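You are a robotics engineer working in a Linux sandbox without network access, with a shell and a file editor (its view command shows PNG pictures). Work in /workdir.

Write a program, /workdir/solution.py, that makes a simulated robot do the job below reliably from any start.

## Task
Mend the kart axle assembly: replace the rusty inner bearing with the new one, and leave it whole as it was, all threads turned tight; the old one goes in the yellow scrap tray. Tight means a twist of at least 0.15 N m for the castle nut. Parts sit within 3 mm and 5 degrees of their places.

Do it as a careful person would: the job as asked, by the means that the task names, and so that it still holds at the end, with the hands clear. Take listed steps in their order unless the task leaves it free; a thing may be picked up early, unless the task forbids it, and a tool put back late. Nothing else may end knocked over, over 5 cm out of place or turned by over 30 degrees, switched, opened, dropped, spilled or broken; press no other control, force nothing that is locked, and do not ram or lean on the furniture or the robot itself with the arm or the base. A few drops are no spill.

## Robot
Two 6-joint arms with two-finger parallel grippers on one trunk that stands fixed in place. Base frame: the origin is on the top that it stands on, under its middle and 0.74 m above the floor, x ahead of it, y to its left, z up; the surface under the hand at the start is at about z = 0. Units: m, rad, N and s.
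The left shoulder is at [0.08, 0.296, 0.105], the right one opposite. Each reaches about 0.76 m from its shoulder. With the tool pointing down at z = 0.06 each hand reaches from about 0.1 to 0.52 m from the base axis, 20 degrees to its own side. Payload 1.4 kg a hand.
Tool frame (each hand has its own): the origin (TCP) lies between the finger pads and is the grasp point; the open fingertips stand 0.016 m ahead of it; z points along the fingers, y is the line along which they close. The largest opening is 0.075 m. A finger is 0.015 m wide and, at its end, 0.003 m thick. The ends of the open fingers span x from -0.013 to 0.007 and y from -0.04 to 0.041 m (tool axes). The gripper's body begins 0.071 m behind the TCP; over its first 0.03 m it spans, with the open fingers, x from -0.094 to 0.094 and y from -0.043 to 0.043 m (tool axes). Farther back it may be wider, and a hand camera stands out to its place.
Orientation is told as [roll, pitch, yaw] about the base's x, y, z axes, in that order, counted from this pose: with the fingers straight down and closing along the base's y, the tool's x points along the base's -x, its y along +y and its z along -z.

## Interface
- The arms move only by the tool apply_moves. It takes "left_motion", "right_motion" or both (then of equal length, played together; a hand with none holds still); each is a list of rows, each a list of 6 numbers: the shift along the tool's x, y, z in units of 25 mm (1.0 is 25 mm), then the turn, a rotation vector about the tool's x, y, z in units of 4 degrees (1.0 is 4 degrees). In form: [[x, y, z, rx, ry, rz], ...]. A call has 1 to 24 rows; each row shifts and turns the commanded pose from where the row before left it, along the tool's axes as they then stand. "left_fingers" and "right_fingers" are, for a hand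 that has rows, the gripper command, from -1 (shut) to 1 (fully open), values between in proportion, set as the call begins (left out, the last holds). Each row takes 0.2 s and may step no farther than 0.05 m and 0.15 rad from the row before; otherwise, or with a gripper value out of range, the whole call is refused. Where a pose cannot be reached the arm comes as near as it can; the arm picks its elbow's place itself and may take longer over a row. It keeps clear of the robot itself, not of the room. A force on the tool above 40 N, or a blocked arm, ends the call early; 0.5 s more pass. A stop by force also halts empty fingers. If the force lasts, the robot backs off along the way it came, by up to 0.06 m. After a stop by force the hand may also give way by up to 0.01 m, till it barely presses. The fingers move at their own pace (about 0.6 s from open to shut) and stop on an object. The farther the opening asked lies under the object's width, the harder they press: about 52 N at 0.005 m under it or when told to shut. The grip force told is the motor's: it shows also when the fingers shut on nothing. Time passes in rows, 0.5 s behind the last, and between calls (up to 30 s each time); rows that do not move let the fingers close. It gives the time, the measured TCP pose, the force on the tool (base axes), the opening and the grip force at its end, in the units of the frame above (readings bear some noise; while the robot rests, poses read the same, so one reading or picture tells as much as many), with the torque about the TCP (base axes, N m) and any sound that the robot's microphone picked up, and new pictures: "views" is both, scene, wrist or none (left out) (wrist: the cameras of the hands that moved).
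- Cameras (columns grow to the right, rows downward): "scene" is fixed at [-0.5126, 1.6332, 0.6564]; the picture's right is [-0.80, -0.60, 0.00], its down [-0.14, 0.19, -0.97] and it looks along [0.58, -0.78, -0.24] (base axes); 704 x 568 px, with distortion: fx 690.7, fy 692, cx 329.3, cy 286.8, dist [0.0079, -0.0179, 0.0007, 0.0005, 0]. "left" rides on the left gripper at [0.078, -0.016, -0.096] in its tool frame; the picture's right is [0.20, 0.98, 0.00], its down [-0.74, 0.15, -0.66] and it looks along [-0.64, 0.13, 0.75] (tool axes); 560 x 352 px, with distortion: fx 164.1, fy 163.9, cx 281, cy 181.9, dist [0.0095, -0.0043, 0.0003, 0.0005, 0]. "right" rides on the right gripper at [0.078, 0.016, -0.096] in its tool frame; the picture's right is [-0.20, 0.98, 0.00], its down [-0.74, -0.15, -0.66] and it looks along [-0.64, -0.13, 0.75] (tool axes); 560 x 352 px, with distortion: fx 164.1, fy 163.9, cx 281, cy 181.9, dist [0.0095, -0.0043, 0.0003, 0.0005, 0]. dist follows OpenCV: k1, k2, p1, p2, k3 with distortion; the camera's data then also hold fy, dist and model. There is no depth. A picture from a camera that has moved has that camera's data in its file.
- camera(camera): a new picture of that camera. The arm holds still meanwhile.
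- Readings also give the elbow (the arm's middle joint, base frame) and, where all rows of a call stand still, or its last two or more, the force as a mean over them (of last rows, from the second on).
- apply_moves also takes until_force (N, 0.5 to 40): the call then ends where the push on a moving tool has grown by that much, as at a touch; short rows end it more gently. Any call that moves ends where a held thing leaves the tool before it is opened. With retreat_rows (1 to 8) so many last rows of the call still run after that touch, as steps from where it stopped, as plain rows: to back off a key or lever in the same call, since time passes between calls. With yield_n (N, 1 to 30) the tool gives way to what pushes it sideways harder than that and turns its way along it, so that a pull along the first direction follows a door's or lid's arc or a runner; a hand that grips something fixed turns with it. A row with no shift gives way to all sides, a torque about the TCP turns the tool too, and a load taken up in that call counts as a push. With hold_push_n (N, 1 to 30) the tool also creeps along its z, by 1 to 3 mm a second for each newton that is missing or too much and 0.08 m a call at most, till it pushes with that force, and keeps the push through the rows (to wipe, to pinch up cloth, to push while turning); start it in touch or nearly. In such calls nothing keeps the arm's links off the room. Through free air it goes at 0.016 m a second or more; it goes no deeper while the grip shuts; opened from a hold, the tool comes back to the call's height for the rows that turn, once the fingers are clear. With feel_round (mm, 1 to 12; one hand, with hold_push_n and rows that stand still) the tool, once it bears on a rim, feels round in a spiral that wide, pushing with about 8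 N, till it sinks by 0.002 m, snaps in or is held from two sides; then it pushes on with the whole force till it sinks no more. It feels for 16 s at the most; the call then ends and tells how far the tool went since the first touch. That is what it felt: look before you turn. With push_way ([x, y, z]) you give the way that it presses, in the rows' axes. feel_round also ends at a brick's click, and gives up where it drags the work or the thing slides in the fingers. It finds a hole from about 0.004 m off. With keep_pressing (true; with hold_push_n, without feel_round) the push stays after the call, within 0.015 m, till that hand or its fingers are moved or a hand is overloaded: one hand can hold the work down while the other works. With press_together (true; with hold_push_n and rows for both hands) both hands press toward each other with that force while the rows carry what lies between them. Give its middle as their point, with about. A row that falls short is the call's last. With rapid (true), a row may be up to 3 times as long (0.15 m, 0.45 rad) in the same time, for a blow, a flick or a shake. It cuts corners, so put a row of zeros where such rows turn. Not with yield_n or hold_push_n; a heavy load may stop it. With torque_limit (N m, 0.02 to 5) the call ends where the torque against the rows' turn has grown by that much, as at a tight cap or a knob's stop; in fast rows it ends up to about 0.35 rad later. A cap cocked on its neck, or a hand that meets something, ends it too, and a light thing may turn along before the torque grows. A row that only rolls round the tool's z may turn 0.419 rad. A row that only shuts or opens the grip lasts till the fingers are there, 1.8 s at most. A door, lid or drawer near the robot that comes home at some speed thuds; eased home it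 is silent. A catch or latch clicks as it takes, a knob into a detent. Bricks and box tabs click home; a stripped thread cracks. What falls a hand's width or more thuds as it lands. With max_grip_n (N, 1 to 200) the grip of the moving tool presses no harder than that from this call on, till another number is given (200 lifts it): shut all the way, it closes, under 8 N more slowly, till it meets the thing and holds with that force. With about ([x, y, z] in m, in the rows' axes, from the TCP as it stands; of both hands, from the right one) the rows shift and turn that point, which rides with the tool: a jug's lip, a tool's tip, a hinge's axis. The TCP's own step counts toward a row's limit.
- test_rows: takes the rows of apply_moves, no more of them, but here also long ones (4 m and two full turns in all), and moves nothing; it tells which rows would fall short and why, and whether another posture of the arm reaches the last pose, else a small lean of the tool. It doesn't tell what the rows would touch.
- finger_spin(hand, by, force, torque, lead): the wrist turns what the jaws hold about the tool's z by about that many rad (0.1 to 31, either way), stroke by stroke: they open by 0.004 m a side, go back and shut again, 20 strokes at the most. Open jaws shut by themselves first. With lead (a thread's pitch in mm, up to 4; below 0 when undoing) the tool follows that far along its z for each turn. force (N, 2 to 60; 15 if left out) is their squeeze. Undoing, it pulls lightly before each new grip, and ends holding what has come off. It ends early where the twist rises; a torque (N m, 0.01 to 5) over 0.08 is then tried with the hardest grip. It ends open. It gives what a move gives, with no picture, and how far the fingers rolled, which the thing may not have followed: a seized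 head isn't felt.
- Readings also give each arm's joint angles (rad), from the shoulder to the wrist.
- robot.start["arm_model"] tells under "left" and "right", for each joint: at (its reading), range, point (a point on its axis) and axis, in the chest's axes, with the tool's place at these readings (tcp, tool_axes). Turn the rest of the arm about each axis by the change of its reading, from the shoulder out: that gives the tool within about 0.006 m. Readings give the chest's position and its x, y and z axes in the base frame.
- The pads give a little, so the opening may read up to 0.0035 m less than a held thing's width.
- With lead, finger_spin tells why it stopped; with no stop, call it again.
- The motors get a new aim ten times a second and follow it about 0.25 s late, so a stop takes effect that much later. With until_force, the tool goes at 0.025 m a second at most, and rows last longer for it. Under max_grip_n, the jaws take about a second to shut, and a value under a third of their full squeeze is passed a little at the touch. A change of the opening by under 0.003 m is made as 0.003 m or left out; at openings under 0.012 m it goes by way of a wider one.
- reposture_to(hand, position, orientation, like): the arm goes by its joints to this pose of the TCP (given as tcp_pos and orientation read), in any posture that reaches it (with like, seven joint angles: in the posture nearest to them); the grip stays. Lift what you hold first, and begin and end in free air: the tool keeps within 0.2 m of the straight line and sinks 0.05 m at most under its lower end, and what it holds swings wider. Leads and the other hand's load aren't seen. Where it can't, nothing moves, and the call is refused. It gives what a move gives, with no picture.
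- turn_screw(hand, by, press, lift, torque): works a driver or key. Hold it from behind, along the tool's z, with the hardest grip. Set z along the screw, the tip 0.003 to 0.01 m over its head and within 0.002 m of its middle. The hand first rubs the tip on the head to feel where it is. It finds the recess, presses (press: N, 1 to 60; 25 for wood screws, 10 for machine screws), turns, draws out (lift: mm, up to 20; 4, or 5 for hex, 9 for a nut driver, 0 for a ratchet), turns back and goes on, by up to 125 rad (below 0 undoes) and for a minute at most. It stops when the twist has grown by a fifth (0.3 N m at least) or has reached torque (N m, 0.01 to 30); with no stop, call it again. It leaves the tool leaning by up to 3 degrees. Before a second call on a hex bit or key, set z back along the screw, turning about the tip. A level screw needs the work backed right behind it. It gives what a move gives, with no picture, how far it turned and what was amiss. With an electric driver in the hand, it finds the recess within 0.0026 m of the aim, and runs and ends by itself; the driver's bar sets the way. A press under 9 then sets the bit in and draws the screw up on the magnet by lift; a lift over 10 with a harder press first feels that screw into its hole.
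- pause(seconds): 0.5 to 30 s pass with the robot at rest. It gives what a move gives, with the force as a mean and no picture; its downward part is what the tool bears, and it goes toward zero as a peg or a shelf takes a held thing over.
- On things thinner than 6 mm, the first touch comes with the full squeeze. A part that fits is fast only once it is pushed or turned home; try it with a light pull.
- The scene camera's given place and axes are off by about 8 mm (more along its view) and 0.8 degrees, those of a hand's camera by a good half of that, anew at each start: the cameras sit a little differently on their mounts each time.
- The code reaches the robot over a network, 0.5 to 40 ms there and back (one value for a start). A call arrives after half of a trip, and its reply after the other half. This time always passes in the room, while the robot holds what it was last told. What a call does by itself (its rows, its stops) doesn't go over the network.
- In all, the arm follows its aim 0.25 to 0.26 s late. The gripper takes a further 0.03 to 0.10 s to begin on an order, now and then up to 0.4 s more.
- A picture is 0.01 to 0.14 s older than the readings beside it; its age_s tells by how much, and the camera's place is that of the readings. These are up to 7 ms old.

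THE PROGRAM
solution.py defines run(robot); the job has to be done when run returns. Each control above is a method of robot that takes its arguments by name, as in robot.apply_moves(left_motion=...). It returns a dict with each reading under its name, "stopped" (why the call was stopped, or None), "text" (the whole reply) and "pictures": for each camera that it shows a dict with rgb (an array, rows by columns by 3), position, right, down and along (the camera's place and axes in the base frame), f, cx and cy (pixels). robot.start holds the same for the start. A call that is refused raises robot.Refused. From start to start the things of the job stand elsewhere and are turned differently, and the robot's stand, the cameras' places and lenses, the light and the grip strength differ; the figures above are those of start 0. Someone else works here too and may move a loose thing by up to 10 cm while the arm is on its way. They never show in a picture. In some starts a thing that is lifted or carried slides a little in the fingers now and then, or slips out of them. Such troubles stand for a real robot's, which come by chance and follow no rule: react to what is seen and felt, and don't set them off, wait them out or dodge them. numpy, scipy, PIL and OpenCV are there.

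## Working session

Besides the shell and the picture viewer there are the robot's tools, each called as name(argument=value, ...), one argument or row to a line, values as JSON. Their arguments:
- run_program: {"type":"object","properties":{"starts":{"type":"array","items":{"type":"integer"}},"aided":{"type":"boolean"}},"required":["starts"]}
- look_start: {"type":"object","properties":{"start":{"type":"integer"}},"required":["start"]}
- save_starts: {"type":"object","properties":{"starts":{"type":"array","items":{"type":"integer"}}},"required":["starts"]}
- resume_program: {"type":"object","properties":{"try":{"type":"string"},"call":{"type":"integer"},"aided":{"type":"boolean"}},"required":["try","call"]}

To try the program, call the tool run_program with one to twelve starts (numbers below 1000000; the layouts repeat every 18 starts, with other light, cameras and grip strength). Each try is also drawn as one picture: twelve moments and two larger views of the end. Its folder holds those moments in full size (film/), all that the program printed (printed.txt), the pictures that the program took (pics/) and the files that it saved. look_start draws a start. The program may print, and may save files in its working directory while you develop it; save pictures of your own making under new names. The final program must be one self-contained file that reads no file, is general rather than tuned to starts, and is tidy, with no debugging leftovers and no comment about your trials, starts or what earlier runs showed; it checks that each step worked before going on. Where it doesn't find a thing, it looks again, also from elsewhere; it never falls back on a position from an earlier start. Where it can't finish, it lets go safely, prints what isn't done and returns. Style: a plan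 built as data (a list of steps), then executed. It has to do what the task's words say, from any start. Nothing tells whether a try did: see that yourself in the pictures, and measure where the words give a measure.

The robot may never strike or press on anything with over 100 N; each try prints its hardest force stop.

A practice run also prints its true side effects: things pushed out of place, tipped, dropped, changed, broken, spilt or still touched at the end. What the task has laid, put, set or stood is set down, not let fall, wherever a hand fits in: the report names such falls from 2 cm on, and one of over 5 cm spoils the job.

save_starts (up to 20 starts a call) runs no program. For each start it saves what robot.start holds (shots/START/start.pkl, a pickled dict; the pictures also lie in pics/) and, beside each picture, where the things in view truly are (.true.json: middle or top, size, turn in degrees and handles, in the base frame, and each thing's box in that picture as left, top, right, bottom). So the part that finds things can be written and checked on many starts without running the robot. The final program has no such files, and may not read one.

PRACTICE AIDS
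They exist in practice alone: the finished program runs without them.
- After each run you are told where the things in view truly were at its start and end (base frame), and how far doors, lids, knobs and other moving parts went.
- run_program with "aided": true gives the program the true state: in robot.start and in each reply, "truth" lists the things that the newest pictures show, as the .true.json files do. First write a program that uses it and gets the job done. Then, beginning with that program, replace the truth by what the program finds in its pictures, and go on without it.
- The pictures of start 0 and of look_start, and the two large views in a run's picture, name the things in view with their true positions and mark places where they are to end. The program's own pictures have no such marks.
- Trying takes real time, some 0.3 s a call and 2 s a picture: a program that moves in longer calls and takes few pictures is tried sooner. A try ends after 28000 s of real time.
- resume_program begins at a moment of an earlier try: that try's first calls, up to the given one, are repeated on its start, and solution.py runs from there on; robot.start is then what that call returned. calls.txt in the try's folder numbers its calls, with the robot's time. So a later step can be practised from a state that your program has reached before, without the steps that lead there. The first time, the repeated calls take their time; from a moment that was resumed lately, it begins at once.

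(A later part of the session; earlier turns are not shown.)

run_program(
  starts=[37,44,6,2],
  aided=true,
)

```text
start 37: the program ran to its end; ended at 1378 s after 1099 calls; force stops 0; side effects: none; picture: runs/029_start37/film.png
truly, at the start (base frame, m): new bearing middle [0.124, -0.026, 0.006], turned 114.0 degrees; kart hub middle [0.265, -0.07, 0.066], turned -90.0 degrees; dust cap middle [0.265, -0.07, 0.11], turned -90.0 degrees; yellow scrap tray top [0.37, 0.15, 0.004], turned -90.0 degrees; yellow scrap tray middle [0.37, 0.15, 0.014], turned -90.0 degrees; new spark plug middle [0.288, 0.565, 0.049], turned 180.0 degrees; reed block middle [0.222, 0.565, 0.027], turned 180.0 degrees; carton leaflet middle [0.49, -0.571, 0.133], turned 0.0 degrees; parts block middle [0.21, 0.565, 0.013], turned 180.0 degrees; motor leaflet middle [0.59, 0.391, 0.133], turned 180.0 degrees; small carburetor middle [0.135, 0.565, 0.064], turned 180.0 degrees; kart axle leaflet middle [0.601, -0.028, 0.133], turned -79.0 degrees; filter dish middle [0.3, 0.665, 0.006], turned 180.0 degrees; pleated filter middle [0.21, 0.665, 0.014], turned 180.0 degrees; filter cover middle [0.12, 0.655, 0.005], turned 180.0 degrees
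truly, at the end (base frame, m): new bearing middle [0.265, -0.07, 0.042], turned 86.0 degrees; kart hub middle [0.264, -0.07, 0.066], turned -89.0 degrees; dust cap middle [0.264, -0.07, 0.11], turned -144.0 degrees; rusty inner bearing middle [0.376, 0.157, 0.01], turned -84.0 degrees; yellow scrap tray top [0.37, 0.15, 0.004], turned -90.0 degrees; yellow scrap tray middle [0.37, 0.15, 0.014], turned -90.0 degrees; new spark plug middle [0.288, 0.565, 0.049], turned 180.0 degrees; reed block middle [0.222, 0.565, 0.027], turned 180.0 degrees; small carburetor middle [0.135, 0.565, 0.064], turned 180.0 degrees; parts block middle [0.21, 0.565, 0.013], turned 180.0 degrees; motor leaflet middle [0.59, 0.391, 0.133], turned 180.0 degrees; carton leaflet middle [0.49, -0.571, 0.133], turned 0.0 degrees
flip dust cap #60
 tipped dust cap #85 lean 0.29 turn 0.0 tilt 2 now 2 [([0.285, -0.191, 0.025], 0)]
 tipped dust cap #113 lean -0.75 turn 1.5 tilt 1 now 1 [([0.344, -0.274, 0.026], 90)]
 tipped dust cap #142 lean -0.75 turn -1.2 tilt 0 now 0 [([0.266, -0.197, 0.025], 180)]
flip spacer #383
 tipped spacer #411 lean 0.3 turn 0.3 tilt 2 now 2 [([0.384, -0.03, 0.018], 0)]
 tipped spacer #445 lean -0.75 turn -1.5 tilt 1 now 1 [([0.381, -0.076, 0.012], 90)]
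 tipped spacer #479 lean -0.75 turn -1.5 tilt 0 now 0 [([0.366, -0.078, 0.018], 180)]
[1217s #912] press dust cap: Mishap('the dust cap does not go on')
 tipped dust cap #924 lean 0.28 turn 0.0 tilt 2 now 2 [([0.285, -0.193, 0.025], 180)]
 tipped dust cap #952 lean -0.75 turn 1.5 tilt 1 now 1 [([0.366, -0.263, 0.026], 90)]
 tipped dust cap #990 lean -0.75 turn -1.2 tilt 0 now 0 [([0.268, -0.203, 0.025], 0)]
end 1378s calls 1038 cpu 137 [('r', True), ('l', False)]

start 44: the program ran to its end; ended at 1780 s after 1417 calls; force stops 0; side effects: none; picture: runs/029_start44/film.png
truly, at the start (base frame, m): new bearing middle [0.39, -0.125, 0.006], turned -106.0 degrees; kart hub middle [0.315, -0.02, 0.066], turned -90.0 degrees; dust cap middle [0.315, -0.02, 0.11], turned -90.0 degrees; yellow scrap tray top [0.42, 0.2, 0.004], turned -90.0 degrees; yellow scrap tray middle [0.42, 0.2, 0.014], turned -90.0 degrees; carton leaflet middle [0.54, -0.521, 0.133], turned 0.0 degrees; motor leaflet middle [0.64, 0.441, 0.133], turned 180.0 degrees; new spark plug middle [0.338, 0.615, 0.049], turned 180.0 degrees; reed block middle [0.272, 0.615, 0.027], turned 180.0 degrees; parts block middle [0.26, 0.615, 0.013], turned 180.0 degrees; kart axle leaflet middle [0.634, 0.016, 0.133], turned -79.0 degrees; small carburetor middle [0.185, 0.615, 0.064], turned 180.0 degrees; filter dish middle [0.35, 0.715, 0.006], turned 180.0 degrees; label feeder middle [0.23, -0.704, 0.038], turned 0.0 degrees
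truly, at the end (base frame, m): new bearing middle [0.315, -0.02, 0.042], turned -87.0 degrees; kart hub middle [0.316, -0.02, 0.066], turned -89.0 degrees; flanged outer bearing middle [0.315, -0.02, 0.093], turned -89.0 degrees; dust cap middle [0.316, -0.02, 0.11], turned -62.0 degrees; rusty inner bearing middle [0.427, 0.201, 0.01], turned -51.0 degrees; yellow scrap tray top [0.42, 0.2, 0.004], turned -90.0 degrees; yellow scrap tray middle [0.42, 0.2, 0.014], turned -90.0 degrees; new spark plug middle [0.338, 0.615, 0.049], turned 180.0 degrees; small carburetor middle [0.185, 0.615, 0.064], turned 180.0 degrees; reed block middle [0.272, 0.615, 0.027], turned 180.0 degrees; carton leaflet middle [0.54, -0.521, 0.133], turned 0.0 degrees; parts block middle [0.26, 0.615, 0.013], turned 180.0 degrees
flip dust cap #57
 tipped dust cap #86 lean 0.3 turn 0.0 tilt 2 now 2 [([0.195, -0.023, 0.025], 0)]
 tipped dust cap #110 lean -0.75 turn 1.5 tilt 1 now 1 [([0.209, -0.063, 0.026], 90)]
 tipped dust cap #143 lean -0.75 turn 1.5 tilt 0 now 0 [([0.19, 0.015, 0.025], 180)]
[222s #170] set_aside dust cap: Lost('the dust cap is lost or out of reach')
flip spacer #480
 tipped spacer #504 lean 0.31 turn 0.0 tilt 2 now 2 [([0.195, -0.102, 0.018], 0)]
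 tipped spacer #531 lean -0.75 turn -1.5 tilt 1 now 1 [([0.19, -0.142, 0.012], 90)]
 tipped spacer #566 lean -0.75 turn -1.5 tilt 0 now 0 [([0.355, -0.185, 0.018], 180)]
[1146s #907] screw castle nut: Mishap('the castle nut does not go on')
[1598s #1231] press dust cap: Mishap('the dust cap does not go on')
 tipped dust cap #1243 lean 0.3 turn 0.0 tilt 2 now 2 [([0.195, -0.021, 0.025], 180)]
 tipped dust cap #1279 lean -0.75 turn -1.5 tilt 1 now 1 [([0.212, -0.138, 0.026], 90)]
 tipped dust cap #1318 lean -0.75 turn 1.5 tilt 0 now 0 [([0.211, -0.124, 0.025], 0)]
end 1780s calls 1365 cpu 175 [('r', True), ('l', True)]

start 6: the program ran to its end; ended at 1363 s after 1048 calls; force stops 0; side effects: none; picture: runs/029_start6/film.png
truly, at the start (base frame, m): new bearing middle [0.203, -0.173, 0.006], turned 59.0 degrees; kart hub middle [0.215, -0.02, 0.066], turned -90.0 degrees; dust cap middle [0.215, -0.02, 0.11], turned -90.0 degrees; yellow scrap tray top [0.32, 0.2, 0.004], turned -90.0 degrees; yellow scrap tray middle [0.32, 0.2, 0.014], turned -90.0 degrees; motor leaflet middle [0.54, 0.441, 0.133], turned 180.0 degrees; carton leaflet middle [0.44, -0.521, 0.133], turned 0.0 degrees; kart axle leaflet middle [0.52, -0.041, 0.133], turned -98.0 degrees; new spark plug middle [0.238, 0.615, 0.049], turned 180.0 degrees; reed block middle [0.172, 0.615, 0.027], turned 180.0 degrees; parts block middle [0.16, 0.615, 0.013], turned 180.0 degrees; finned cylinder middle [0.653, 0.626, 0.026], turned -174.0 degrees; small carburetor middle [0.085, 0.615, 0.064], turned 180.0 degrees
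truly, at the end (base frame, m): new bearing middle [0.215, -0.02, 0.042], turned 44.0 degrees; kart hub middle [0.215, -0.02, 0.066], turned -90.0 degrees; dust cap middle [0.215, -0.02, 0.11], turned -71.0 degrees; rusty inner bearing middle [0.322, 0.204, 0.01], turned -88.0 degrees; yellow scrap tray top [0.32, 0.2, 0.004], turned -90.0 degrees; yellow scrap tray middle [0.32, 0.2, 0.014], turned -90.0 degrees; carton leaflet middle [0.44, -0.521, 0.133], turned 0.0 degrees; motor leaflet middle [0.54, 0.441, 0.133], turned 180.0 degrees; new spark plug middle [0.238, 0.615, 0.049], turned 180.0 degrees
flip dust cap #58
 tipped dust cap #87 lean 0.3 turn 0.0 tilt 2 now 2 [([0.093, -0.044, 0.025], 0)]
 tipped dust cap #113 lean -0.75 turn 1.5 tilt 1 now 1 [([0.298, -0.225, 0.026], 90)]
 tipped dust cap #142 lean -0.75 turn -1.5 tilt 0 now 0 [([0.299, -0.167, 0.025], 180)]
flip spacer #384
 tipped spacer #411 lean 0.3 turn 0.0 tilt 2 now 2 [([0.276, -0.121, 0.018], 0)]
 tipped spacer #437 lean -0.75 turn -1.5 tilt 1 now 1 [([0.276, -0.204, 0.012], 90)]
 tipped spacer #466 lean -0.75 turn -1.5 tilt 0 now 0 []
[1197s #880] press dust cap: Mishap('the dust cap does not go on')
 tipped dust cap #892 lean 0.29 turn 0.0 tilt 2 now 2 [([0.093, -0.04, 0.025], 180)]
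 tipped dust cap #920 lean -0.75 turn 1.5 tilt 1 now 1 [([0.292, -0.216, 0.026], 90)]
 tipped dust cap #955 lean -0.75 turn -1.5 tilt 0 now 0 [([0.297, -0.168, 0.025], 0)]
end 1363s calls 999 cpu 138 [('r', True), ('l', False)]

start 2: the program ran to its end; ended at 1497 s after 1143 calls; force stops 0; side effects: none; picture: runs/029_start2/film.png
truly, at the start (base frame, m): new bearing middle [0.43, -0.232, 0.006], turned 141.0 degrees; kart hub middle [0.315, 0.03, 0.066], turned -90.0 degrees; dust cap middle [0.315, 0.03, 0.11], turned -90.0 degrees; yellow scrap tray top [0.42, 0.25, 0.004], turned -90.0 degrees; yellow scrap tray middle [0.42, 0.25, 0.014], turned -90.0 degrees; carton leaflet middle [0.54, -0.471, 0.133], turned 0.0 degrees; motor leaflet middle [0.64, 0.491, 0.133], turned 180.0 degrees; kart axle leaflet middle [0.62, 0.001, 0.133], turned -97.0 degrees; new spark plug middle [0.338, 0.665, 0.049], turned 180.0 degrees; reed block middle [0.272, 0.665, 0.027], turned 180.0 degrees; label feeder middle [0.23, -0.654, 0.038], turned 0.0 degrees; parts block middle [0.26, 0.665, 0.013], turned 180.0 degrees; small returns carton left top flap middle [0.43, -0.695, 0.01], turned to 0.0 degrees (shut 90.0, open 0.0); small returns carton front top flap middle [0.465, -0.691, 0.004], turned to 0.0 degrees (shut 90.0, open 0.0); small carburetor middle [0.185, 0.665, 0.064], turned 180.0 degrees
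truly, at the end (base frame, m): kart hub middle [0.316, 0.029, 0.066], turned -92.0 degrees; dust cap middle [0.316, 0.029, 0.11], turned -115.0 degrees; rusty inner bearing middle [0.426, 0.251, 0.01], turned -51.0 degrees; yellow scrap tray top [0.42, 0.25, 0.004], turned -90.0 degrees; yellow scrap tray middle [0.42, 0.25, 0.014], turned -90.0 degrees; carton leaflet middle [0.54, -0.471, 0.133], turned 0.0 degrees
truly, parts that move: small returns carton left top flap turns from 90 (shut) to 0 (open) degrees: 0 at the start, 0 to 0 on the way, 0 at the end; small returns carton front top flap turns from 90 (shut) to 0 (open) degrees: 0 at the start, 0 to 0 on the way, 0 at the end
flip dust cap #59
 tipped dust cap #83 lean 0.3 turn 0.0 tilt 2 now 2 [([0.196, 0.03, 0.025], 0)]
 tipped dust cap #111 lean -0.75 turn -1.5 tilt 1 now 1 [([0.195, 0.09, 0.026], 90)]
 tipped dust cap #139 lean -0.75 turn -1.5 tilt 0 now 0 [([0.19, -0.011, 0.025], 180)]
flip spacer #398
 tipped spacer #423 lean 0.3 turn 0.0 tilt 2 now 2 [([0.256, 0.13, 0.018], 0)]
 tipped spacer #445 lean -0.75 turn 1.5 tilt 1 now 1 [([0.256, 0.237, 0.012], 90)]
 tipped spacer #471 lean -0.75 turn 1.5 tilt 0 now 0 [([0.163, 0.114, 0.018], 180)]
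[800s #567] mount new bearing: Lost('the new bearing is lost or out of reach')
[1333s #974] press dust cap: Mishap('the dust cap does not go on')
 tipped dust cap #986 lean 0.29 turn 0.0 tilt 2 now 2 [([0.195, 0.03, 0.025], 180)]
 tipped dust cap #1016 lean -0.75 turn -1.5 tilt 1 now 1 [([0.181, 0.098, 0.026], 90)]
 tipped dust cap #1047 lean -0.75 turn -1.5 tilt 0 now 0 [([0.184, -0.013, 0.025], 0)]
end 1497s calls 1091 cpu 179 [('l', True), ('r', True)]
```

```bash
cd /workdir && ls && ls dev && wc -l dev/clean.py && cat dev/build.sh && ls -t tries 2>/dev/null | head
```

```text
__pycache__
dev
dev_v1
dev_v2
pics
runs
shots
solution.py
start0
tmp
base.py
build.sh
clean.py
dbg.py
e1.py
e10.py
e11.py
e12.py
e2.py
e3.py
e4.py
e5.py
e6.py
e7.py
e8.py
e9.py
fit.py
kit.py
p1.py
p2.py
p2b.py
p2c.py
p3.py
p3_old.py
p4.py
prep.py
x1.py
x2.py
x3.py
x4.py
x5.py
1727 dev/clean.py
#!/bin/bash
# build.sh [final | STOP_AT]
cd /workdir
cat dev/p1.py dev/p2.py dev/p2b.py dev/p2c.py dev/p3.py dev/p4.py > dev/clean.py
if [ "$1" = final ]; then cp dev/clean.py solution.py; else (cat dev/clean.py; echo; echo "STOP_AT='$1'"; cat dev/dbg.py) > solution.py; fi
python3 -m py_compile solution.py && wc -l dev/clean.py
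```

```bash
cd /workdir && cat dev/p3.py
```

```text
# ---------------------------------------------------------------- one hand

BIAS_LIMIT = np.array([0.012, 0.012, 0.025, 0.07, 0.07, 0.07])
# Leans with which a toppled part is taken up and set down again.
TIPPING_LEANS = (0.6, -0.75)


@dataclass
class Load:
    """A part between the fingers."""

    part: Part
    offset: np.ndarray  # of the point under its middle, in tool axes
    yaw: float          # of the tool as it gripped
    lean: float         # with which the tool sets it down
    tilt: int = 0       # quarter turns by which it then is from upright, its top toward the wrist
    balked: bool = False    # whether it was stopped on the way down to the table

    @property
    def is_ready(self):
        return self.tilt == 0 and self.lean > -0.2

    def tool(self, point, yaw):
        """The tool's pose that sets the part on a point."""
        axes = aim(yaw, self.lean)
        return Pose(point - axes @ self.offset, axes)

    def tip(self):
        """Has the tool lean far back, so that the part is set down a quarter turn nearer to upright."""
        tall, wide = np.roll([self.part.height / 2, self.part.radius], self.tilt)
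        middle, angle = self.offset + tall * aim(0.0, self.lean)[2], self.lean - TIPPING_LEANS[1]
        self.lean, self.tilt = TIPPING_LEANS[1], self.tilt - 1
        self.offset = middle - (tall * math.cos(angle) + wide * math.sin(angle)) * aim(0.0, self.lean)[2]

    def points(self, pose):
        rings = [circle(radius, z, 20) for radius in (self.part.radius, self.part.radius / 2) for z in (0.0, self.part.height)]
        return pose(self.offset) + np.vstack(rings)


class Hand:
    """Moves one arm to true poses in the frame of the axle's base plate."""

    def __init__(self, robot, side):
        self.robot, self.side, self.reply = robot, side, robot.start
        self.inward = 1 if side == "right" else -1
        self.chain = Chain(robot.start, side)
        self.q = np.array(self.reading("joint angles"))[JOINTS]
        self.command, self.bias = self.read_pose(), np.zeros(6)
        self.given_seat = self.command.inverse() * View(robot.start["pictures"][side]).pose
        self.load, self.snapped = None, False
        self.spurned = []   # poses that were tried in vain
        self.turned = defaultdict(float)    # how far it has turned each part about the upright
        self.forget(ORIGIN)

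    def forget(self, origin):
        """Begins the calibration anew, with the robot's origin about at this place."""
        self.calibration = Calibration(self.chain, origin)
        self.play, self.slack = 0.0, np.zeros(6)
        self.seat_known = self.calibrated = False

    # Where it is and where it can go

    def reading(self, name):
        return self.reply[f"{self.side}_{name}"]

    @property
    def width(self):
        return self.reading("gripper_width")

    def read_pose(self):
        return Pose(self.reading("tcp_pos"), Rotation.from_euler("xyz", self.reading("orientation")).as_matrix() @ DOWN)

    def correction(self, q):
        return self.calibration.frames(q, self.play, slack=self.slack)[0]

    def pose(self):
        return self.correction(self.q) * self.read_pose()

    def lag(self):
        """How far the tool is above its command; it presses down with about 0.85 N for each mm."""
        return self.read_pose().p[2] - self.command.p[2]

    def presses(self, lag):
        """Whether the tool is held up by this much; unless the force shows it too, friction is allowed for."""
        return self.lag() > lag + (0.0 if self.reading("force")[2] > 3.5 else 0.01)

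    def foot(self):
        return at(self.calibration.frames(self.q, 0.0)[1][0], 0.0)

    def radial(self, point):
        return bearing(point - self.foot())

    def polar(self, pose):
        """A pose as distance and bearing from the arm's foot, height, yaw from that bearing, and lean."""
        yaw, lean = attitude(pose)
        radial = self.radial(pose.p)
        return np.array([math.hypot(*(pose.p - self.foot())[:2]), radial, pose.p[2], math.remainder(yaw - radial, math.tau), lean])

    def posed(self, distance, radial, z, turn, lean):
        return Pose(at(self.foot() + distance * heading(radial), z), aim(radial + turn, lean))

    def as_read(self, pose):
        """What the motors read when the tool truly is at a pose, and the room that the joints then have."""
        q = self.q
        for _ in range(3):
            read = self.correction(q).inverse() * pose
            q, room = self.chain.solve(read)
            if room == -1.0:
                break
        return read, room

    def reaches(self, *poses):
        return all(self.as_read(pose)[1] >= 0.04 for pose in poses)

    def stretched(self, pose):
        """The pose with as much more lean as the arm needs to reach it."""
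        yaw, lean = attitude(pose)
        return next(filter(self.reaches, (Pose(pose.p, aim(yaw, lean + more)) for more in np.arange(0, 0.5, 0.05))), pose)

    def is_allowed(self, *poses):
        """Whether the robot would go through these poses without coming too near itself; a refusal is kept in mind."""
        reads = [self.command] + [self.as_read(pose)[0] for pose in poses]
        steps = [before.inverse() * after for before, after in zip(reads, reads[1:])]
        rows = [np.r_[step.p / 0.025, np.degrees(turn_of(step.R)) / 4].tolist() for step in steps]
        refused = "fall short" in self.robot.test_rows(**{f"{self.side}_motion": rows})["text"]
        if refused:
            self.spurned.append(poses[-1])
        return not refused

    def has_spurned(self, pose):
        return any(np.abs(pose.minus(tried) * [1, 1, 1, 0.1, 0.1, 0.1]).max() < 0.008 for tried in self.spurned)

    def load_place(self):
        return self.pose()(self.load.offset)

    def bulk(self, pose, width):
        points = hand_points(pose, width)
        return np.vstack([points, self.load.points(pose)]) if self.load else points

    # Moving

    def call(self, control, **arguments):
        self.reply = {**self.reply, **getattr(self.robot, control)(**arguments)}
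        q = np.array(self.reading("joint angles"))[JOINTS]
        self.play = float(np.clip(self.play + (q[0] - self.q[0]) / 0.002, -1, 1))
        self.slack = self.slack * math.exp(-np.abs(q - self.q).max() / 0.3)
        self.q = q
        self.snapped |= any(line.startswith("heard") and "snap" in line for line in self.reply["text"].splitlines())
        return self.reply

    def rows_to(self, goal, step):
        """Rows from the commanded pose to a goal; they lie on the robot's grid of 0.1 mm and 0.01 degrees."""
        start, rows = self.command, []
        whole = turn_of(start.R.T @ goal.R)
        count = max(1, math.ceil(np.linalg.norm(goal.p - start.p) / step), math.ceil(np.linalg.norm(whole) / min(5 * step, 0.147)))
        for share in np.arange(1, count + 1) / count:
            shift = np.round((start.p + share * (goal.p - start.p) - self.command.p) @ self.command.R, 4)
            turn = np.round(np.degrees(turn_of(self.command.R.T @ start.R @ spin(share * whole))), 2)
            self.command = self.command * Pose(shift, spin(np.radians(turn)))
            rows.append(np.r_[shift / 0.025, turn / 4].tolist())
        return rows

    def play_rows(self, rows, opening=None, **options):
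        """Runs rows; tells whether they ran to their end."""
        if opening is not None:
            options[f"{self.side}_fingers"] = float(np.clip(2 * opening / OPEN - 1, -1, 1))
        for first in range(0, len(rows), 24):
            reply = self.call("apply_moves", **{f"{self.side}_motion": rows[first:first + 24]}, **options)
            cut_short = reply["stopped"] or "out of reach" in reply["text"]
            if cut_short:
                self.command = self.read_pose()
            if self.load and self.width < self.load.part.width / 2:
                self.command, place = self.read_pose(), self.load_place()
                raise Lost(self.let_go(), place)
            if cut_short:
                return False
        return True

    def move(self, *poses, step=0.03, **options):
        goals = [self.as_read(pose)[0].nudged(self.bias) for pose in poses]
        return self.play_rows([row for goal in goals for row in self.rows_to(goal, step)], **options)

    def trim(self, pose, tolerance=0.0006, tries=8):
        """Works off what friction and sag leave between the tool and the pose that it was sent to."""
        for _ in range(tries):
            error = pose.minus(self.pose())
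            if np.linalg.norm(error[:3]) < tolerance and np.linalg.norm(error[3:]) < 15 * tolerance:
                break
            self.bias = np.clip(self.bias + 0.8 * error, -BIAS_LIMIT, BIAS_LIMIT)
            self.move(pose, step=0.01)

    def go(self, pose, tolerance=0.0006, tries=8):
        if not self.move(pose, step=0.01):
            raise Mishap("the arm was stopped")
        self.trim(pose, tolerance, tries)

    def lower(self, goal, press=0.008):
        """Sinks to a pose in short legs, or till it presses on something or snaps home; gives the height that is left."""
        left = asked = self.pose().p[2] - goal.p[2]
        tilt = self.bias[3:].copy()
        while left > 0.0005:
            leg = min(0.006, left + 0.001)
            asked -= leg
            moved = self.move(goal.shifted(UP * asked), step=0.0035)
            error = goal.minus(self.pose())
            sunk, left = left + error[2], -error[2]
            self.bias[:2] = np.clip(self.bias[:2] + 0.5 * error[:2], -0.007, 0.007)
            if not moved or self.snapped or (self.presses(press) and sunk < leg / 2):
                self.bias[2:] = 0.0, *tilt
                self.move(goal.shifted(UP * left))
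                return left
            if self.presses(0.01):
                self.bias[3:] = np.clip(self.bias[3:] + 0.8 * error[3:], -0.12, 0.12)
        self.bias[2] += asked
        return left

    def feel_round(self, point, yaw):
        """Presses the load lightly on what has stopped it at a point and slides it in a spiral; tells whether it sank."""
        for turns in np.arange(1, 73).reshape(3, 24) / 8:
            self.move(*(self.load.tool(point + heading(math.tau * turn) * (0.003 + 0.0011 * turn) - UP * 0.005, yaw) for turn in turns))
            place = self.load_place()
            if place[2] < point[2] - 0.002:
                break
        self.move(self.load.tool(place, yaw))
        return place[2] < point[2] - 0.002

    def rise(self, height, step=0.015):
        self.play_rows(self.rows_to(self.as_read(self.pose().shifted(UP * height))[0].nudged(self.bias), step))

    def set_fingers(self, opening):
        self.play_rows([[0.0] * 6], opening=opening, max_grip_n=200)

    def take(self, part, point):
        """Shuts the fingers on a part that stands on a point."""
        self.set_fingers(0.0)
        excess = self.width - part.width
        if not -0.002 < excess < 0.004:
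            self.set_fingers(part.gap)
            raise Lost(part, point) if excess < 0 else Mishap(f"the fingers did not close on the {part.name}")
        self.load = Load(part, self.pose().inverse()(point) * [1, 0, 1], *attitude(self.pose()))

    def let_go(self):
        load, self.load = self.load, None
        self.turned[load.part] += math.remainder(attitude(self.pose())[0] - load.yaw, math.tau)
        self.set_fingers(load.part.gap)
        return load.part

    # Seeing

    def picture(self):
        """A picture with the camera's expected pose, and the hand and its load masked out."""
        view = View(self.call("camera", camera=self.side)["pictures"][self.side])
        view.shot = {"q": self.q, "play": self.play, "seat": self.given_seat, "tool": self.read_pose()}
        self.place(view)
        for body in (finger(-1, self.width), finger(1, self.width), PALM):
            view.block(body, self.calibration.seat(self.given_seat))
        if self.load:
            view.block(self.load.points(self.pose()))
        return view

    def place(self, view):
        view.pose = self.correction(self.q) * view.shot["tool"] * self.calibration.seat(self.given_seat)

    def learn_seat(self):
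        """Finds how the camera sits on the hand from the fingers' outline."""
        shots = []
        for opening in (OPEN, 0.025, 0.05):
            self.set_fingers(opening)
            view = self.picture()
            view.blocked[:] = 0
            shots.append((view, self.given_seat, self.width))
        self.set_fingers(OPEN)
        share, fit = fit_seat(shots)
        self.seat_known = share > 0.5
        if self.seat_known:
            self.calibration.seat_fit = fit
            self.calibration.learn()

    def sight(self, view, outline):
        """Corrects the calibration and the view's pose by the base plate; tells whether that was seen."""
        expected, spread = self.calibration.expect(view.shot)
        share, fit = fit_stand(view, expected, spread, outline)
        if share > 0.6:
            self.slack = self.calibration.learn(dict(view.shot, about=expected, information=fit[0], goal=fit[1]))
            self.place(view)
        return share > 0.6
```

```bash
cd /workdir && sed -n 1,420p dev/p4.py
```

```text
# ---------------------------------------------------------------- what is where

TABLE = lattice(0.35, 0.01, *FLAT)


class Bench:
    """What is known of the things on the table."""

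    def __init__(self):
        self.turn = 0.0         # of the base plate
        self.mounted = [OLD, SPACER, HUB, OUTER, COLLAR, NUT, CAP]
        self.lying = {}         # where the other parts were last known to be
        self.laid = {}          # the hand, yaw and lean with which they were set down, if they have not stirred
        self.fallen = set()     # parts that were lost at some time
        self.axes = defaultdict(lambda: UP)     # the way in which each part's top points
        self.undone = 0.0       # how far the nut is up its thread
        self.flats = 0.0        # a yaw at which the jaws meet the nut's flats
        self.studs = 0.0        # the bearing of the hub's studs as they were found
        self.tray, self.tray_share = None, 0.0
        self.bare = np.zeros(len(TABLE))    # how much more often each cell showed wood than something unknown
        self.heaps = []         # the unknown things, as thin drums

    def seat(self, part):
        return UP * (part.seat + (self.undone if part is NUT else 0.0))

    def top(self):
        return max([AXLE_TIP] + [self.seat(part)[2] + part.height for part in self.mounted])

    def tilt(self, part):
        """Quarter turns by which a part is from upright."""
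        return round(1 - self.axes[part][2])

    def hold(self, part):
        """The height of the fingertips that take a part from the table."""
        return min(part.hold, part.radius - 0.006) if self.tilt(part) == 1 else part.hold

    def drums(self, *ignored):
        """The axle, the parts, the tray and the base plate as upright drums."""
        places = {**{part: self.seat(part) for part in self.mounted}, **self.lying}
        drums = AXLE + [drum for part, place in places.items() if part not in ignored for drum in part.drums(place)]
        if self.tray is not None and "tray" not in ignored:
            drums += [(*(0.55 * self.tray.mean(0) + 0.45 * corner)[:2], 0.04, 0, TRAY_TOP) for corner in self.tray]
        if "plate" not in ignored:
            tiles = (np.mgrid[:4, :4].reshape(2, -1).T - 1.5) * PLATE_HALF / 2 @ spin(UP * self.turn).T[:2, :2]
            drums += [(*tile, 0.022, 0, PLATE_TOP) for tile in tiles]
        return drums

    def outline(self, eye):
        return stand_outline(eye, self.turn, self.drums("plate"), HUB in self.mounted)

    def put(self, part, point):
        """Notes that a part lies on the table at a point or, without one, that it is on the axle."""
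        self.remove(part)
        if point is None:
            self.mounted.append(part)
            self.axes[part] = UP
        else:
            self.lying[part] = at(point, 0.0)

    def remove(self, part):
        self.mounted = [other for other in self.mounted if other is not part]
        self.lying.pop(part, None)
        self.laid.pop(part, None)

    def note_part(self, view, part):
        """Looks for a part in a picture; tells whether it was found."""
        hint, covers = self.lying.get(part), self.drums(part, "tray") if part is OLD else self.drums(part)
        found = find_part(view, part, covers, self.heaps, hint, [Pose()] + part.on_side() * (part in self.fallen))
        if found:
            place, axis = found
            self.axes[part] = axis if axis @ self.axes[part] > -0.5 else -axis
            if part not in self.laid or np.linalg.norm(place - hint) > 0.0035:
                self.put(part, place)
        return bool(found)

    def note_tray(self, view):
        """Looks for the tray in a picture; tells whether it was seen well."""
        share, corners = find_tray(view, self.drums("tray", OLD))
        if max(0.3, min(self.tray_share, 0.7)) < share < 1.2:
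            self.tray, self.tray_share = corners, share
            return share > 0.7
        return False

    def note_unknown(self, views, robot_drums):
        """Maps what is neither wood nor a known thing, and takes it to be heaps with steep sides."""
        self.bare = np.zeros(len(TABLE))
        for view in views:
            pixels = view.project(TABLE)
            seen = view.shows(pixels) & ~hidden(view.pose.p, TABLE, self.drums() + robot_drums, 0.008)
            self.bare += seen * (2 * view.sample(view.coloured("wood"), pixels[None])[0] - 1)
        unknown = binary_opening((self.bare < -1.5).reshape(math.isqrt(len(TABLE)), -1), np.ones((2, 2)))
        depths = distance_transform_edt(unknown, 0.01).ravel()
        self.heaps = [(*cell[:2], 0.002, 0, min(0.015 + 2.5 * depth, 0.27)) for cell, depth in zip(TABLE, depths) if depth]

    def is_bare(self, point, radius):
        distance = np.linalg.norm(TABLE - point, axis=1)
        return (self.bare[distance < radius + 0.005] > 0).mean() > 0.9 and (self.bare[distance < 0.065] < 0).mean() < 0.06

    def is_in_tray(self, part):
        return part in self.lying and cv2.pointPolygonTest(np.float32(self.tray[:, :2]), tuple(self.lying[part][:2]), True) > 0.01


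# ---------------------------------------------------------------- the job

# Places from which the base plate is measured: ahead of the axle, inward of it, height, yaw and lean.
VIEWPOINTS = [(-0.06, 0, 0.19, 0, 0.25), (0.01, 0, 0.19, 0, 0.3), (-0.02, 0.08, 0.17, -0.6, 0.15), (-0.02, -0.08, 0.17, 0.7, 0.15),
              (-0.09, -0.09, 0.06, 0, 0.3), (-0.09, 0, 0.12, 0, 0), (0, 0, 0.17, 0, 0.35)]
# Places from which the table is searched, and the place of an idle hand: distance from the foot, inward bearing, height, lean.
LOOKOUTS = [(0.21, 0.8, 0.22, 0.15), (0.21, 0.45, 0.22, 0.1), (0.21, 1.15, 0.22, 0.1), (0.32, 0.45, 0.19, 0.3), (0.33, 0.95, 0.19, 0.3)]
REST = (0.2, 0.0, 0.33, 0.9)
# Turns of the hand away from the line to its foot, best first.
TURNS = [0, 0.3, -0.3, 0.6, -0.6, 0.9, -0.9, 1.2, -1.2, 1.5, -1.5]
# Leans with which a part is merely shifted on the table.
ANY_LEANS = [0.3, 0.0, 0.55]
SIXTH = math.pi / 3


class Job:
    """The steps of the repair. Each can be begun again after a mishap."""

    def __init__(self, robot):
        self.hands = [Hand(robot, "right"), Hand(robot, "left")]    # the one nearer the axle first
        self.hand = None
        self.bench = Bench()
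        self.reserved = np.zeros((0, 3))    # room that parked parts have to leave free
        self.survey = []                    # the first pictures of the table
        self.missing = None                 # a part that is lost and not yet found again

    # Getting about

    def robot_drums(self):
        right, left = (hand.foot() for hand in self.hands)
        mast = (right + left) / 2 - [0.06, 0, 0]
        return [(*right[:2], 0.055, 0, 0.15), (*left[:2], 0.055, 0, 0.15), (*mast[:2], 0.05, 0, 0.05), (*mast[:2], 0.04, 0, 0.095),
                (mast[0] - 0.015, mast[1], 0.022, 0, 1.0)]

    def swing(self, goal, opening=None):
        """Swings the hand about its foot toward a pose, high enough to clear all that is known."""
        hand, drums = self.hand, np.array(self.bench.drums() + self.bench.heaps)
        start, end = hand.polar(hand.pose()), hand.polar(goal)
        way = np.linspace(start, end, 2 + int(np.linalg.norm((end - start) * [1, 0.33, 1, 0.16, 0.16]) / 0.02))
        width = max(hand.width, opening or 0.0)
        heights = [stop[2] + overlap(hand.bulk(hand.posed(*stop), width), drums, 0.015) for stop in way]
        highs = maximum_filter1d(heights, 3)
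        way[:, 2] = np.minimum(np.maximum.accumulate(highs), np.maximum.accumulate(highs[::-1])[::-1])
        poses = [hand.posed(*stop) for stop in way] + [Pose(at(goal.p, heights[-1]), goal.R)]
        hand.bias, hand.snapped = np.r_[UP * np.clip(-hand.lag(), 0.0, 0.012), 0, 0, 0], False
        hand.move(*map(hand.stretched, poses), opening=opening)

    def travel(self, goal, opening=None):
        self.swing(goal, opening)
        if math.hypot(*goal.minus(self.hand.pose())[:2]) > 0.03:
            raise Mishap("the arm was stopped on its way")

    def stand_at(self, place):
        distance, inward, z, lean = place
        self.swing(self.hand.posed(distance, inward * self.hand.inward, z, 0.0, lean), OPEN)

    def rest(self):
        self.stand_at(LOOKOUTS[0])
        self.stand_at(REST)
        self.hand = None

    def wake(self, hand):
        """Makes this the working hand."""
        if self.hand is not hand:
            if self.hand:
                self.rest()
            self.hand = hand
            self.stand_at(LOOKOUTS[0])

    def use(self, hand):
        self.wake(hand)
        if not hand.calibrated:
            self.calibrate()

    def has_room(self, hand, pose, part, *ignored):
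        """Whether a hand, opened for a part, can come down to a pose."""
        points, above = hand_points(pose, part.gap), pose.shifted(UP * 0.06)
        return (not overlap(points, self.bench.drums(part, *ignored) + self.robot_drums() + self.bench.heaps, 0.006)
                and not hand.has_spurned(pose) and hand.reaches(pose, above)
                and (hand is not self.hand or hand.is_allowed(above, pose)))

    # Looking

    def calibrate(self):
        """Measures the working hand against the base plate from several sides."""
        hand, views = self.hand, []
        for ahead, inward, z, turn, lean in VIEWPOINTS:
            yaw = hand.radial(ORIGIN)
            point = ahead * heading(yaw) + inward * hand.inward * heading(yaw + math.pi / 2) + z * UP
            place = hand.polar(Pose(point, aim(yaw + turn * hand.inward, lean)))
            pose = hand.posed(max(place[0], 0.21), *place[1:])
            if overlap(hand_points(pose, OPEN), self.robot_drums(), 0.005):
                continue
            self.swing(pose, OPEN)
            if not hand.seat_known:
                hand.learn_seat()
            view = hand.picture()
            if hand.sight(view, self.bench.outline) or (not views and self.find_turn(view)):
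                views.append(view)
        if len(views) < 4 or not hand.seat_known:
            hand.forget(hand.calibration.origin.p)
            raise Mishap("the base plate was not seen well enough")
        hand.calibrated = True
        return views

    def find_turn(self, view):
        """Tries the base plate at other angles, unless a hand has measured it already."""
        if not any(hand.calibrated for hand in self.hands):
            for self.bench.turn in np.radians([15, -15, 30, -30, 45, 0]):
                if self.hand.sight(view, self.bench.outline):
                    return True
        return False

    def views_of_table(self, hint=None):
        """Pictures from above a place, then from ever more places, by either hand."""
        for hand in sorted(self.hands, key=lambda hand: hand is not self.hand):
            self.use(hand)
            if hint is not None:
                distance, radial = hand.polar(Pose(hint))[:2]
                for aside in (0.0, 0.25, -0.25):
                    inward = np.clip(radial * hand.inward + aside, 0.3, 1.3)
                    self.stand_at((np.clip(distance - 0.02, 0.21, 0.42), inward, 0.16, 0.15))
                    yield hand.picture()
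            for place in LOOKOUTS:
                self.stand_at(place)
                yield hand.picture()

    def locate(self, part):
        """Searches for a part; one that was lost at the axle may be on it."""
        hint = self.bench.lying.get(part)
        at_axle = hint is not None and np.linalg.norm(hint) < 0.05
        if at_axle and (self.feels_on_axle(part) if part is COLLAR else self.sees_on_axle(part)):
            self.bench.put(part, None)
        elif not any(self.bench.note_part(view, part) for view in self.views_of_table(hint)):
            if not at_axle:
                raise Mishap(f"the {part.name} was not found") if hint is None else Lost(part, hint)
            self.bench.put(part, None)

    def sees_on_axle(self, part):
        self.swing(self.hand.stretched(grasp(ORIGIN, AXLE_TIP + 0.035, self.hand.radial(ORIGIN), 0.3)))
        return shows_on_axle(self.sight(), part, self.bench.seat(part))

    def feels_on_axle(self, part):
        lean = self.use_for_axle(self.axle_leans(part))
        hand, yaw = self.hand, self.hand.radial(ORIGIN)
        self.hover_over_axle(part, yaw, lean)
        with suppress(Mishap):
            self.grip_on_axle(part, yaw, lean)
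        felt = hand.load and hand.let_go()
        self.withdraw()
        return bool(felt)

    def locate_tray(self):
        hint = None if self.bench.tray is None else self.bench.tray.mean(0)
        self.bench.tray_share = 0.0
        if not any(self.bench.note_tray(view) for view in self.views_of_table(hint)):
            raise Mishap("the scrap tray was not found")

    # Choosing how to hold and where to put

    def nut_swing(self, hand, lean):
        """The two yaws between which a hand can work the nut, if there are any."""
        radial = hand.radial(ORIGIN)
        for span in (2 * SIXTH, SIXTH):
            for low in sorted(self.bench.flats + SIXTH * np.arange(-4, 4), key=lambda low: abs(low + span / 2 - radial))[:2]:
                poses = [grasp(ORIGIN, z, yaw, lean) for z in (NUT.seat, AXLE_TIP + 0.02) for yaw in (low, low + span / 2, low + span)]
                if hand.reaches(*poses) and not any(overlap(hand_points(pose, NUT.gap), self.robot_drums(), 0.01) for pose in poses):
                    return low, low + span
        return None

    def axle_leans(self, part):
        """For each hand that can take a part off the axle and put it on, the leans with which it can."""
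        leans = {}
        for hand, lean in product(self.hands, part.lean + np.arange(0, 0.65 - part.lean, 0.1)):
            poses = [grasp(ORIGIN, z + part.hold, hand.radial(ORIGIN), lean) for z in (part.seat, AXLE_TIP + 0.03)]
            if self.nut_swing(hand, lean) if part is NUT else hand.reaches(*poses):
                leans.setdefault(hand, []).append(lean)
        return leans or {self.hands[0]: [part.lean]}

    def choose_grip(self, part, point, leans, *ignored):
        """A hand, a yaw and one of that hand's leans with room at a point of the table, if there are any."""
        bench = self.bench
        grips = [grip for grip in [bench.laid.get(part)] if grip and grip[0] in leans]
        for hand in leans:
            grips += [(hand, hand.radial(point) + turn, lean) for turn, lean in product(TURNS, leans[hand])]
        if bench.tilt(part) == 1:
            along = [bearing(sign * bench.axes[part]) for sign in (-1, 1)]
            grips = [(hand, yaw, lean) for yaw in along for hand in leans for lean in leans[hand]]
        for hand, yaw, lean in grips:
            if self.has_room(hand, grasp(point, point[2] + bench.hold(part), yaw, lean), part, *ignored):
                return hand, yaw, lean
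        return None

    def tray_spot(self):
        return at(self.bench.tray.mean(0), TRAY_FLOOR)

    def free_spot(self, suits):
        """A place near the axle where the hand can set its load down, if possible one that suits, and the hand's yaw there."""
        hand, load, drums = self.hand, self.hand.load, self.bench.drums()
        spots = [spot for spot in lattice(0.3, 0.02, *FLAT) if spot[0] < 0.125 and 0.2 < np.linalg.norm(spot - hand.foot()) < 0.48
                 and 0.1 < hand.radial(spot) * hand.inward < 1.5 and self.bench.is_bare(spot, load.part.radius)
                 and not overlap(spot + circle(load.part.radius, 0.0, 20), drums, 0.02)
                 and not overlap(self.reserved, load.part.drums(spot), 0.015)]
        choices = sorted(product(spots, TURNS[:7] if load.is_ready else TURNS), key=lambda c: np.linalg.norm(c[0]) + 0.07 * abs(c[1]))
        for choosy, (spot, turn) in product((True, False), choices):
            yaw = hand.radial(spot) + turn
            poses = [load.tool(spot, yaw)] + [grasp(spot, 0.005, yaw, TIPPING_LEANS[0])] * (choosy and load.tilt > 0)
            if (not any(overlap(hand_points(pose, load.part.gap), drums, 0.012) for pose in poses)
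                    and (not choosy or suits(spot)) and all(self.has_room(hand, pose, load.part) for pose in poses)):
                return spot, yaw
        raise Mishap(f"there is no free place for the {load.part.name}")

    # Taking and setting down

    def pick_up(self, part, leans):
        """Takes a part from the table; where the given leans have no room, it or a neighbour is shifted first."""
        lying = self.bench.lying
        for _ in range(3):
            if self.lift(part, leans):
                return
            place = lying[part]
            near = sorted(lying, key=lambda other: np.linalg.norm(lying[other] - place))
            near = [other for other in near[:3] if np.linalg.norm(lying[other] - place) < 0.15]
            shifted = next((other for other in near if self.lift(other, dict.fromkeys(self.hands, ANY_LEANS))), None)
            if shifted is None:
                break
            self.park(lambda spot: self.choose_grip(part, spot, leans) if shifted is part else np.linalg.norm(spot - place) > 0.15)
            self.bench.laid.pop(shifted, None)
        for hand in self.hands:
            hand.spurned.clear()
        raise Lost(part, lying[part])

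    def lift(self, part, leans):
        """Lifts a part after a close look at it, or a second look from elsewhere; tells whether there was room."""
        bench, confirmed = self.bench, False
        for _ in range(8):
            point, axis = bench.lying[part], bench.axes[part]
            grip = self.choose_grip(part, point, leans)
            if grip is None:
                return False
            hand, yaw, lean = grip
            if hand is not self.hand or not hand.calibrated:
                self.use(hand)
                continue
            hand.spurned.append(grasp(point, bench.hold(part), yaw, lean))
            self.travel(grasp(point, part.height + 0.04, yaw, lean), part.gap)
            seen = bench.note_part(hand.picture(), part)
            if (seen or confirmed) and np.linalg.norm(bench.lying[part] - point) < 0.006 and axis @ bench.axes[part] > 0.97:
                self.close_on(part, bench.lying[part], yaw, lean)
                hand.spurned.pop()
                return True
            hand.spurned.pop()
            if not seen:
                self.locate(part)
                confirmed = np.linalg.norm(bench.lying[part] - point) < 0.006
        raise Mishap(f"the {part.name} could not be approached")

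    def close_on(self, part, point, yaw, lean):
        """Grips a part on the table; for a flat one the fingertips feel for the table first."""
        hand, flat = self.hand, part.hold < 0.003
        pose = grasp(point, 0.0 if flat else self.bench.hold(part), yaw, lean)
        hand.go(grasp(point, part.height + 0.005, yaw, lean), 0.001)
        depth = 0.007 * flat
        left = hand.lower(pose.shifted(-UP * depth)) - depth
        if left > 0.0045:
            raise Mishap(f"the fingers met something beside the {part.name}")
        table = left * flat
        hand.trim(pose.shifted(UP * left), tries=4)
        hand.take(part, at(point, table))
        hand.load.tilt = self.bench.tilt(part)
        if hand.load.tilt and lean >= ANY_LEANS[-1]:
            hand.load.tip()
        self.bench.remove(part)
        hand.rise(0.025, 0.01)

    def set_down(self, point, yaw):
        """Stands the load on the table or in the tray, lets go and looks whether it stands there."""
        hand, load, part = self.hand, self.hand.load, self.hand.load.part
        hand.spurned.append(load.tool(point, yaw))
        self.travel(load.tool(point + UP * 0.035, yaw))
        hand.go(load.tool(point + UP * 0.022, yaw), 0.002, 3)
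        if hand.lower(load.tool(point - UP * 0.01, yaw)) > 0.024 and not load.balked:
            load.balked = True
            raise Mishap(f"the {part.name} met something on the way down")
        hand.spurned.pop()
        self.bench.put(part, hand.load_place())
        self.bench.axes[part] = (UP, -heading(yaw), -UP)[load.tilt]
        hand.let_go()
        hand.rise(part.height - part.hold + 0.04)
        if load.is_ready:
            self.bench.laid[part] = hand, yaw, load.lean
            if not self.bench.note_part(hand.picture(), part):
                raise Lost(part, point)

    def park(self, suits=lambda spot: True):
        self.set_down(*self.free_spot(suits))

    def hover_over_axle(self, part, yaw, lean):
        self.travel(grasp(ORIGIN, self.bench.top() + 0.02, yaw, lean), part.gap)
        return self.sight()

    def sight(self):
        view = self.hand.picture()
        self.hand.sight(view, self.bench.outline)
        return view

    def use_for_axle(self, leans):
        """Makes the first of these hands the working one; gives its best lean."""
        self.use(next(iter(leans)))
        return leans[self.hand][0]

    def take_off(self, part, leans):
        """Takes the topmost part off the axle."""
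        lean = self.use_for_axle(leans)
        hand, yaw = self.hand, self.hand.radial(ORIGIN)
        if part is NUT:
```

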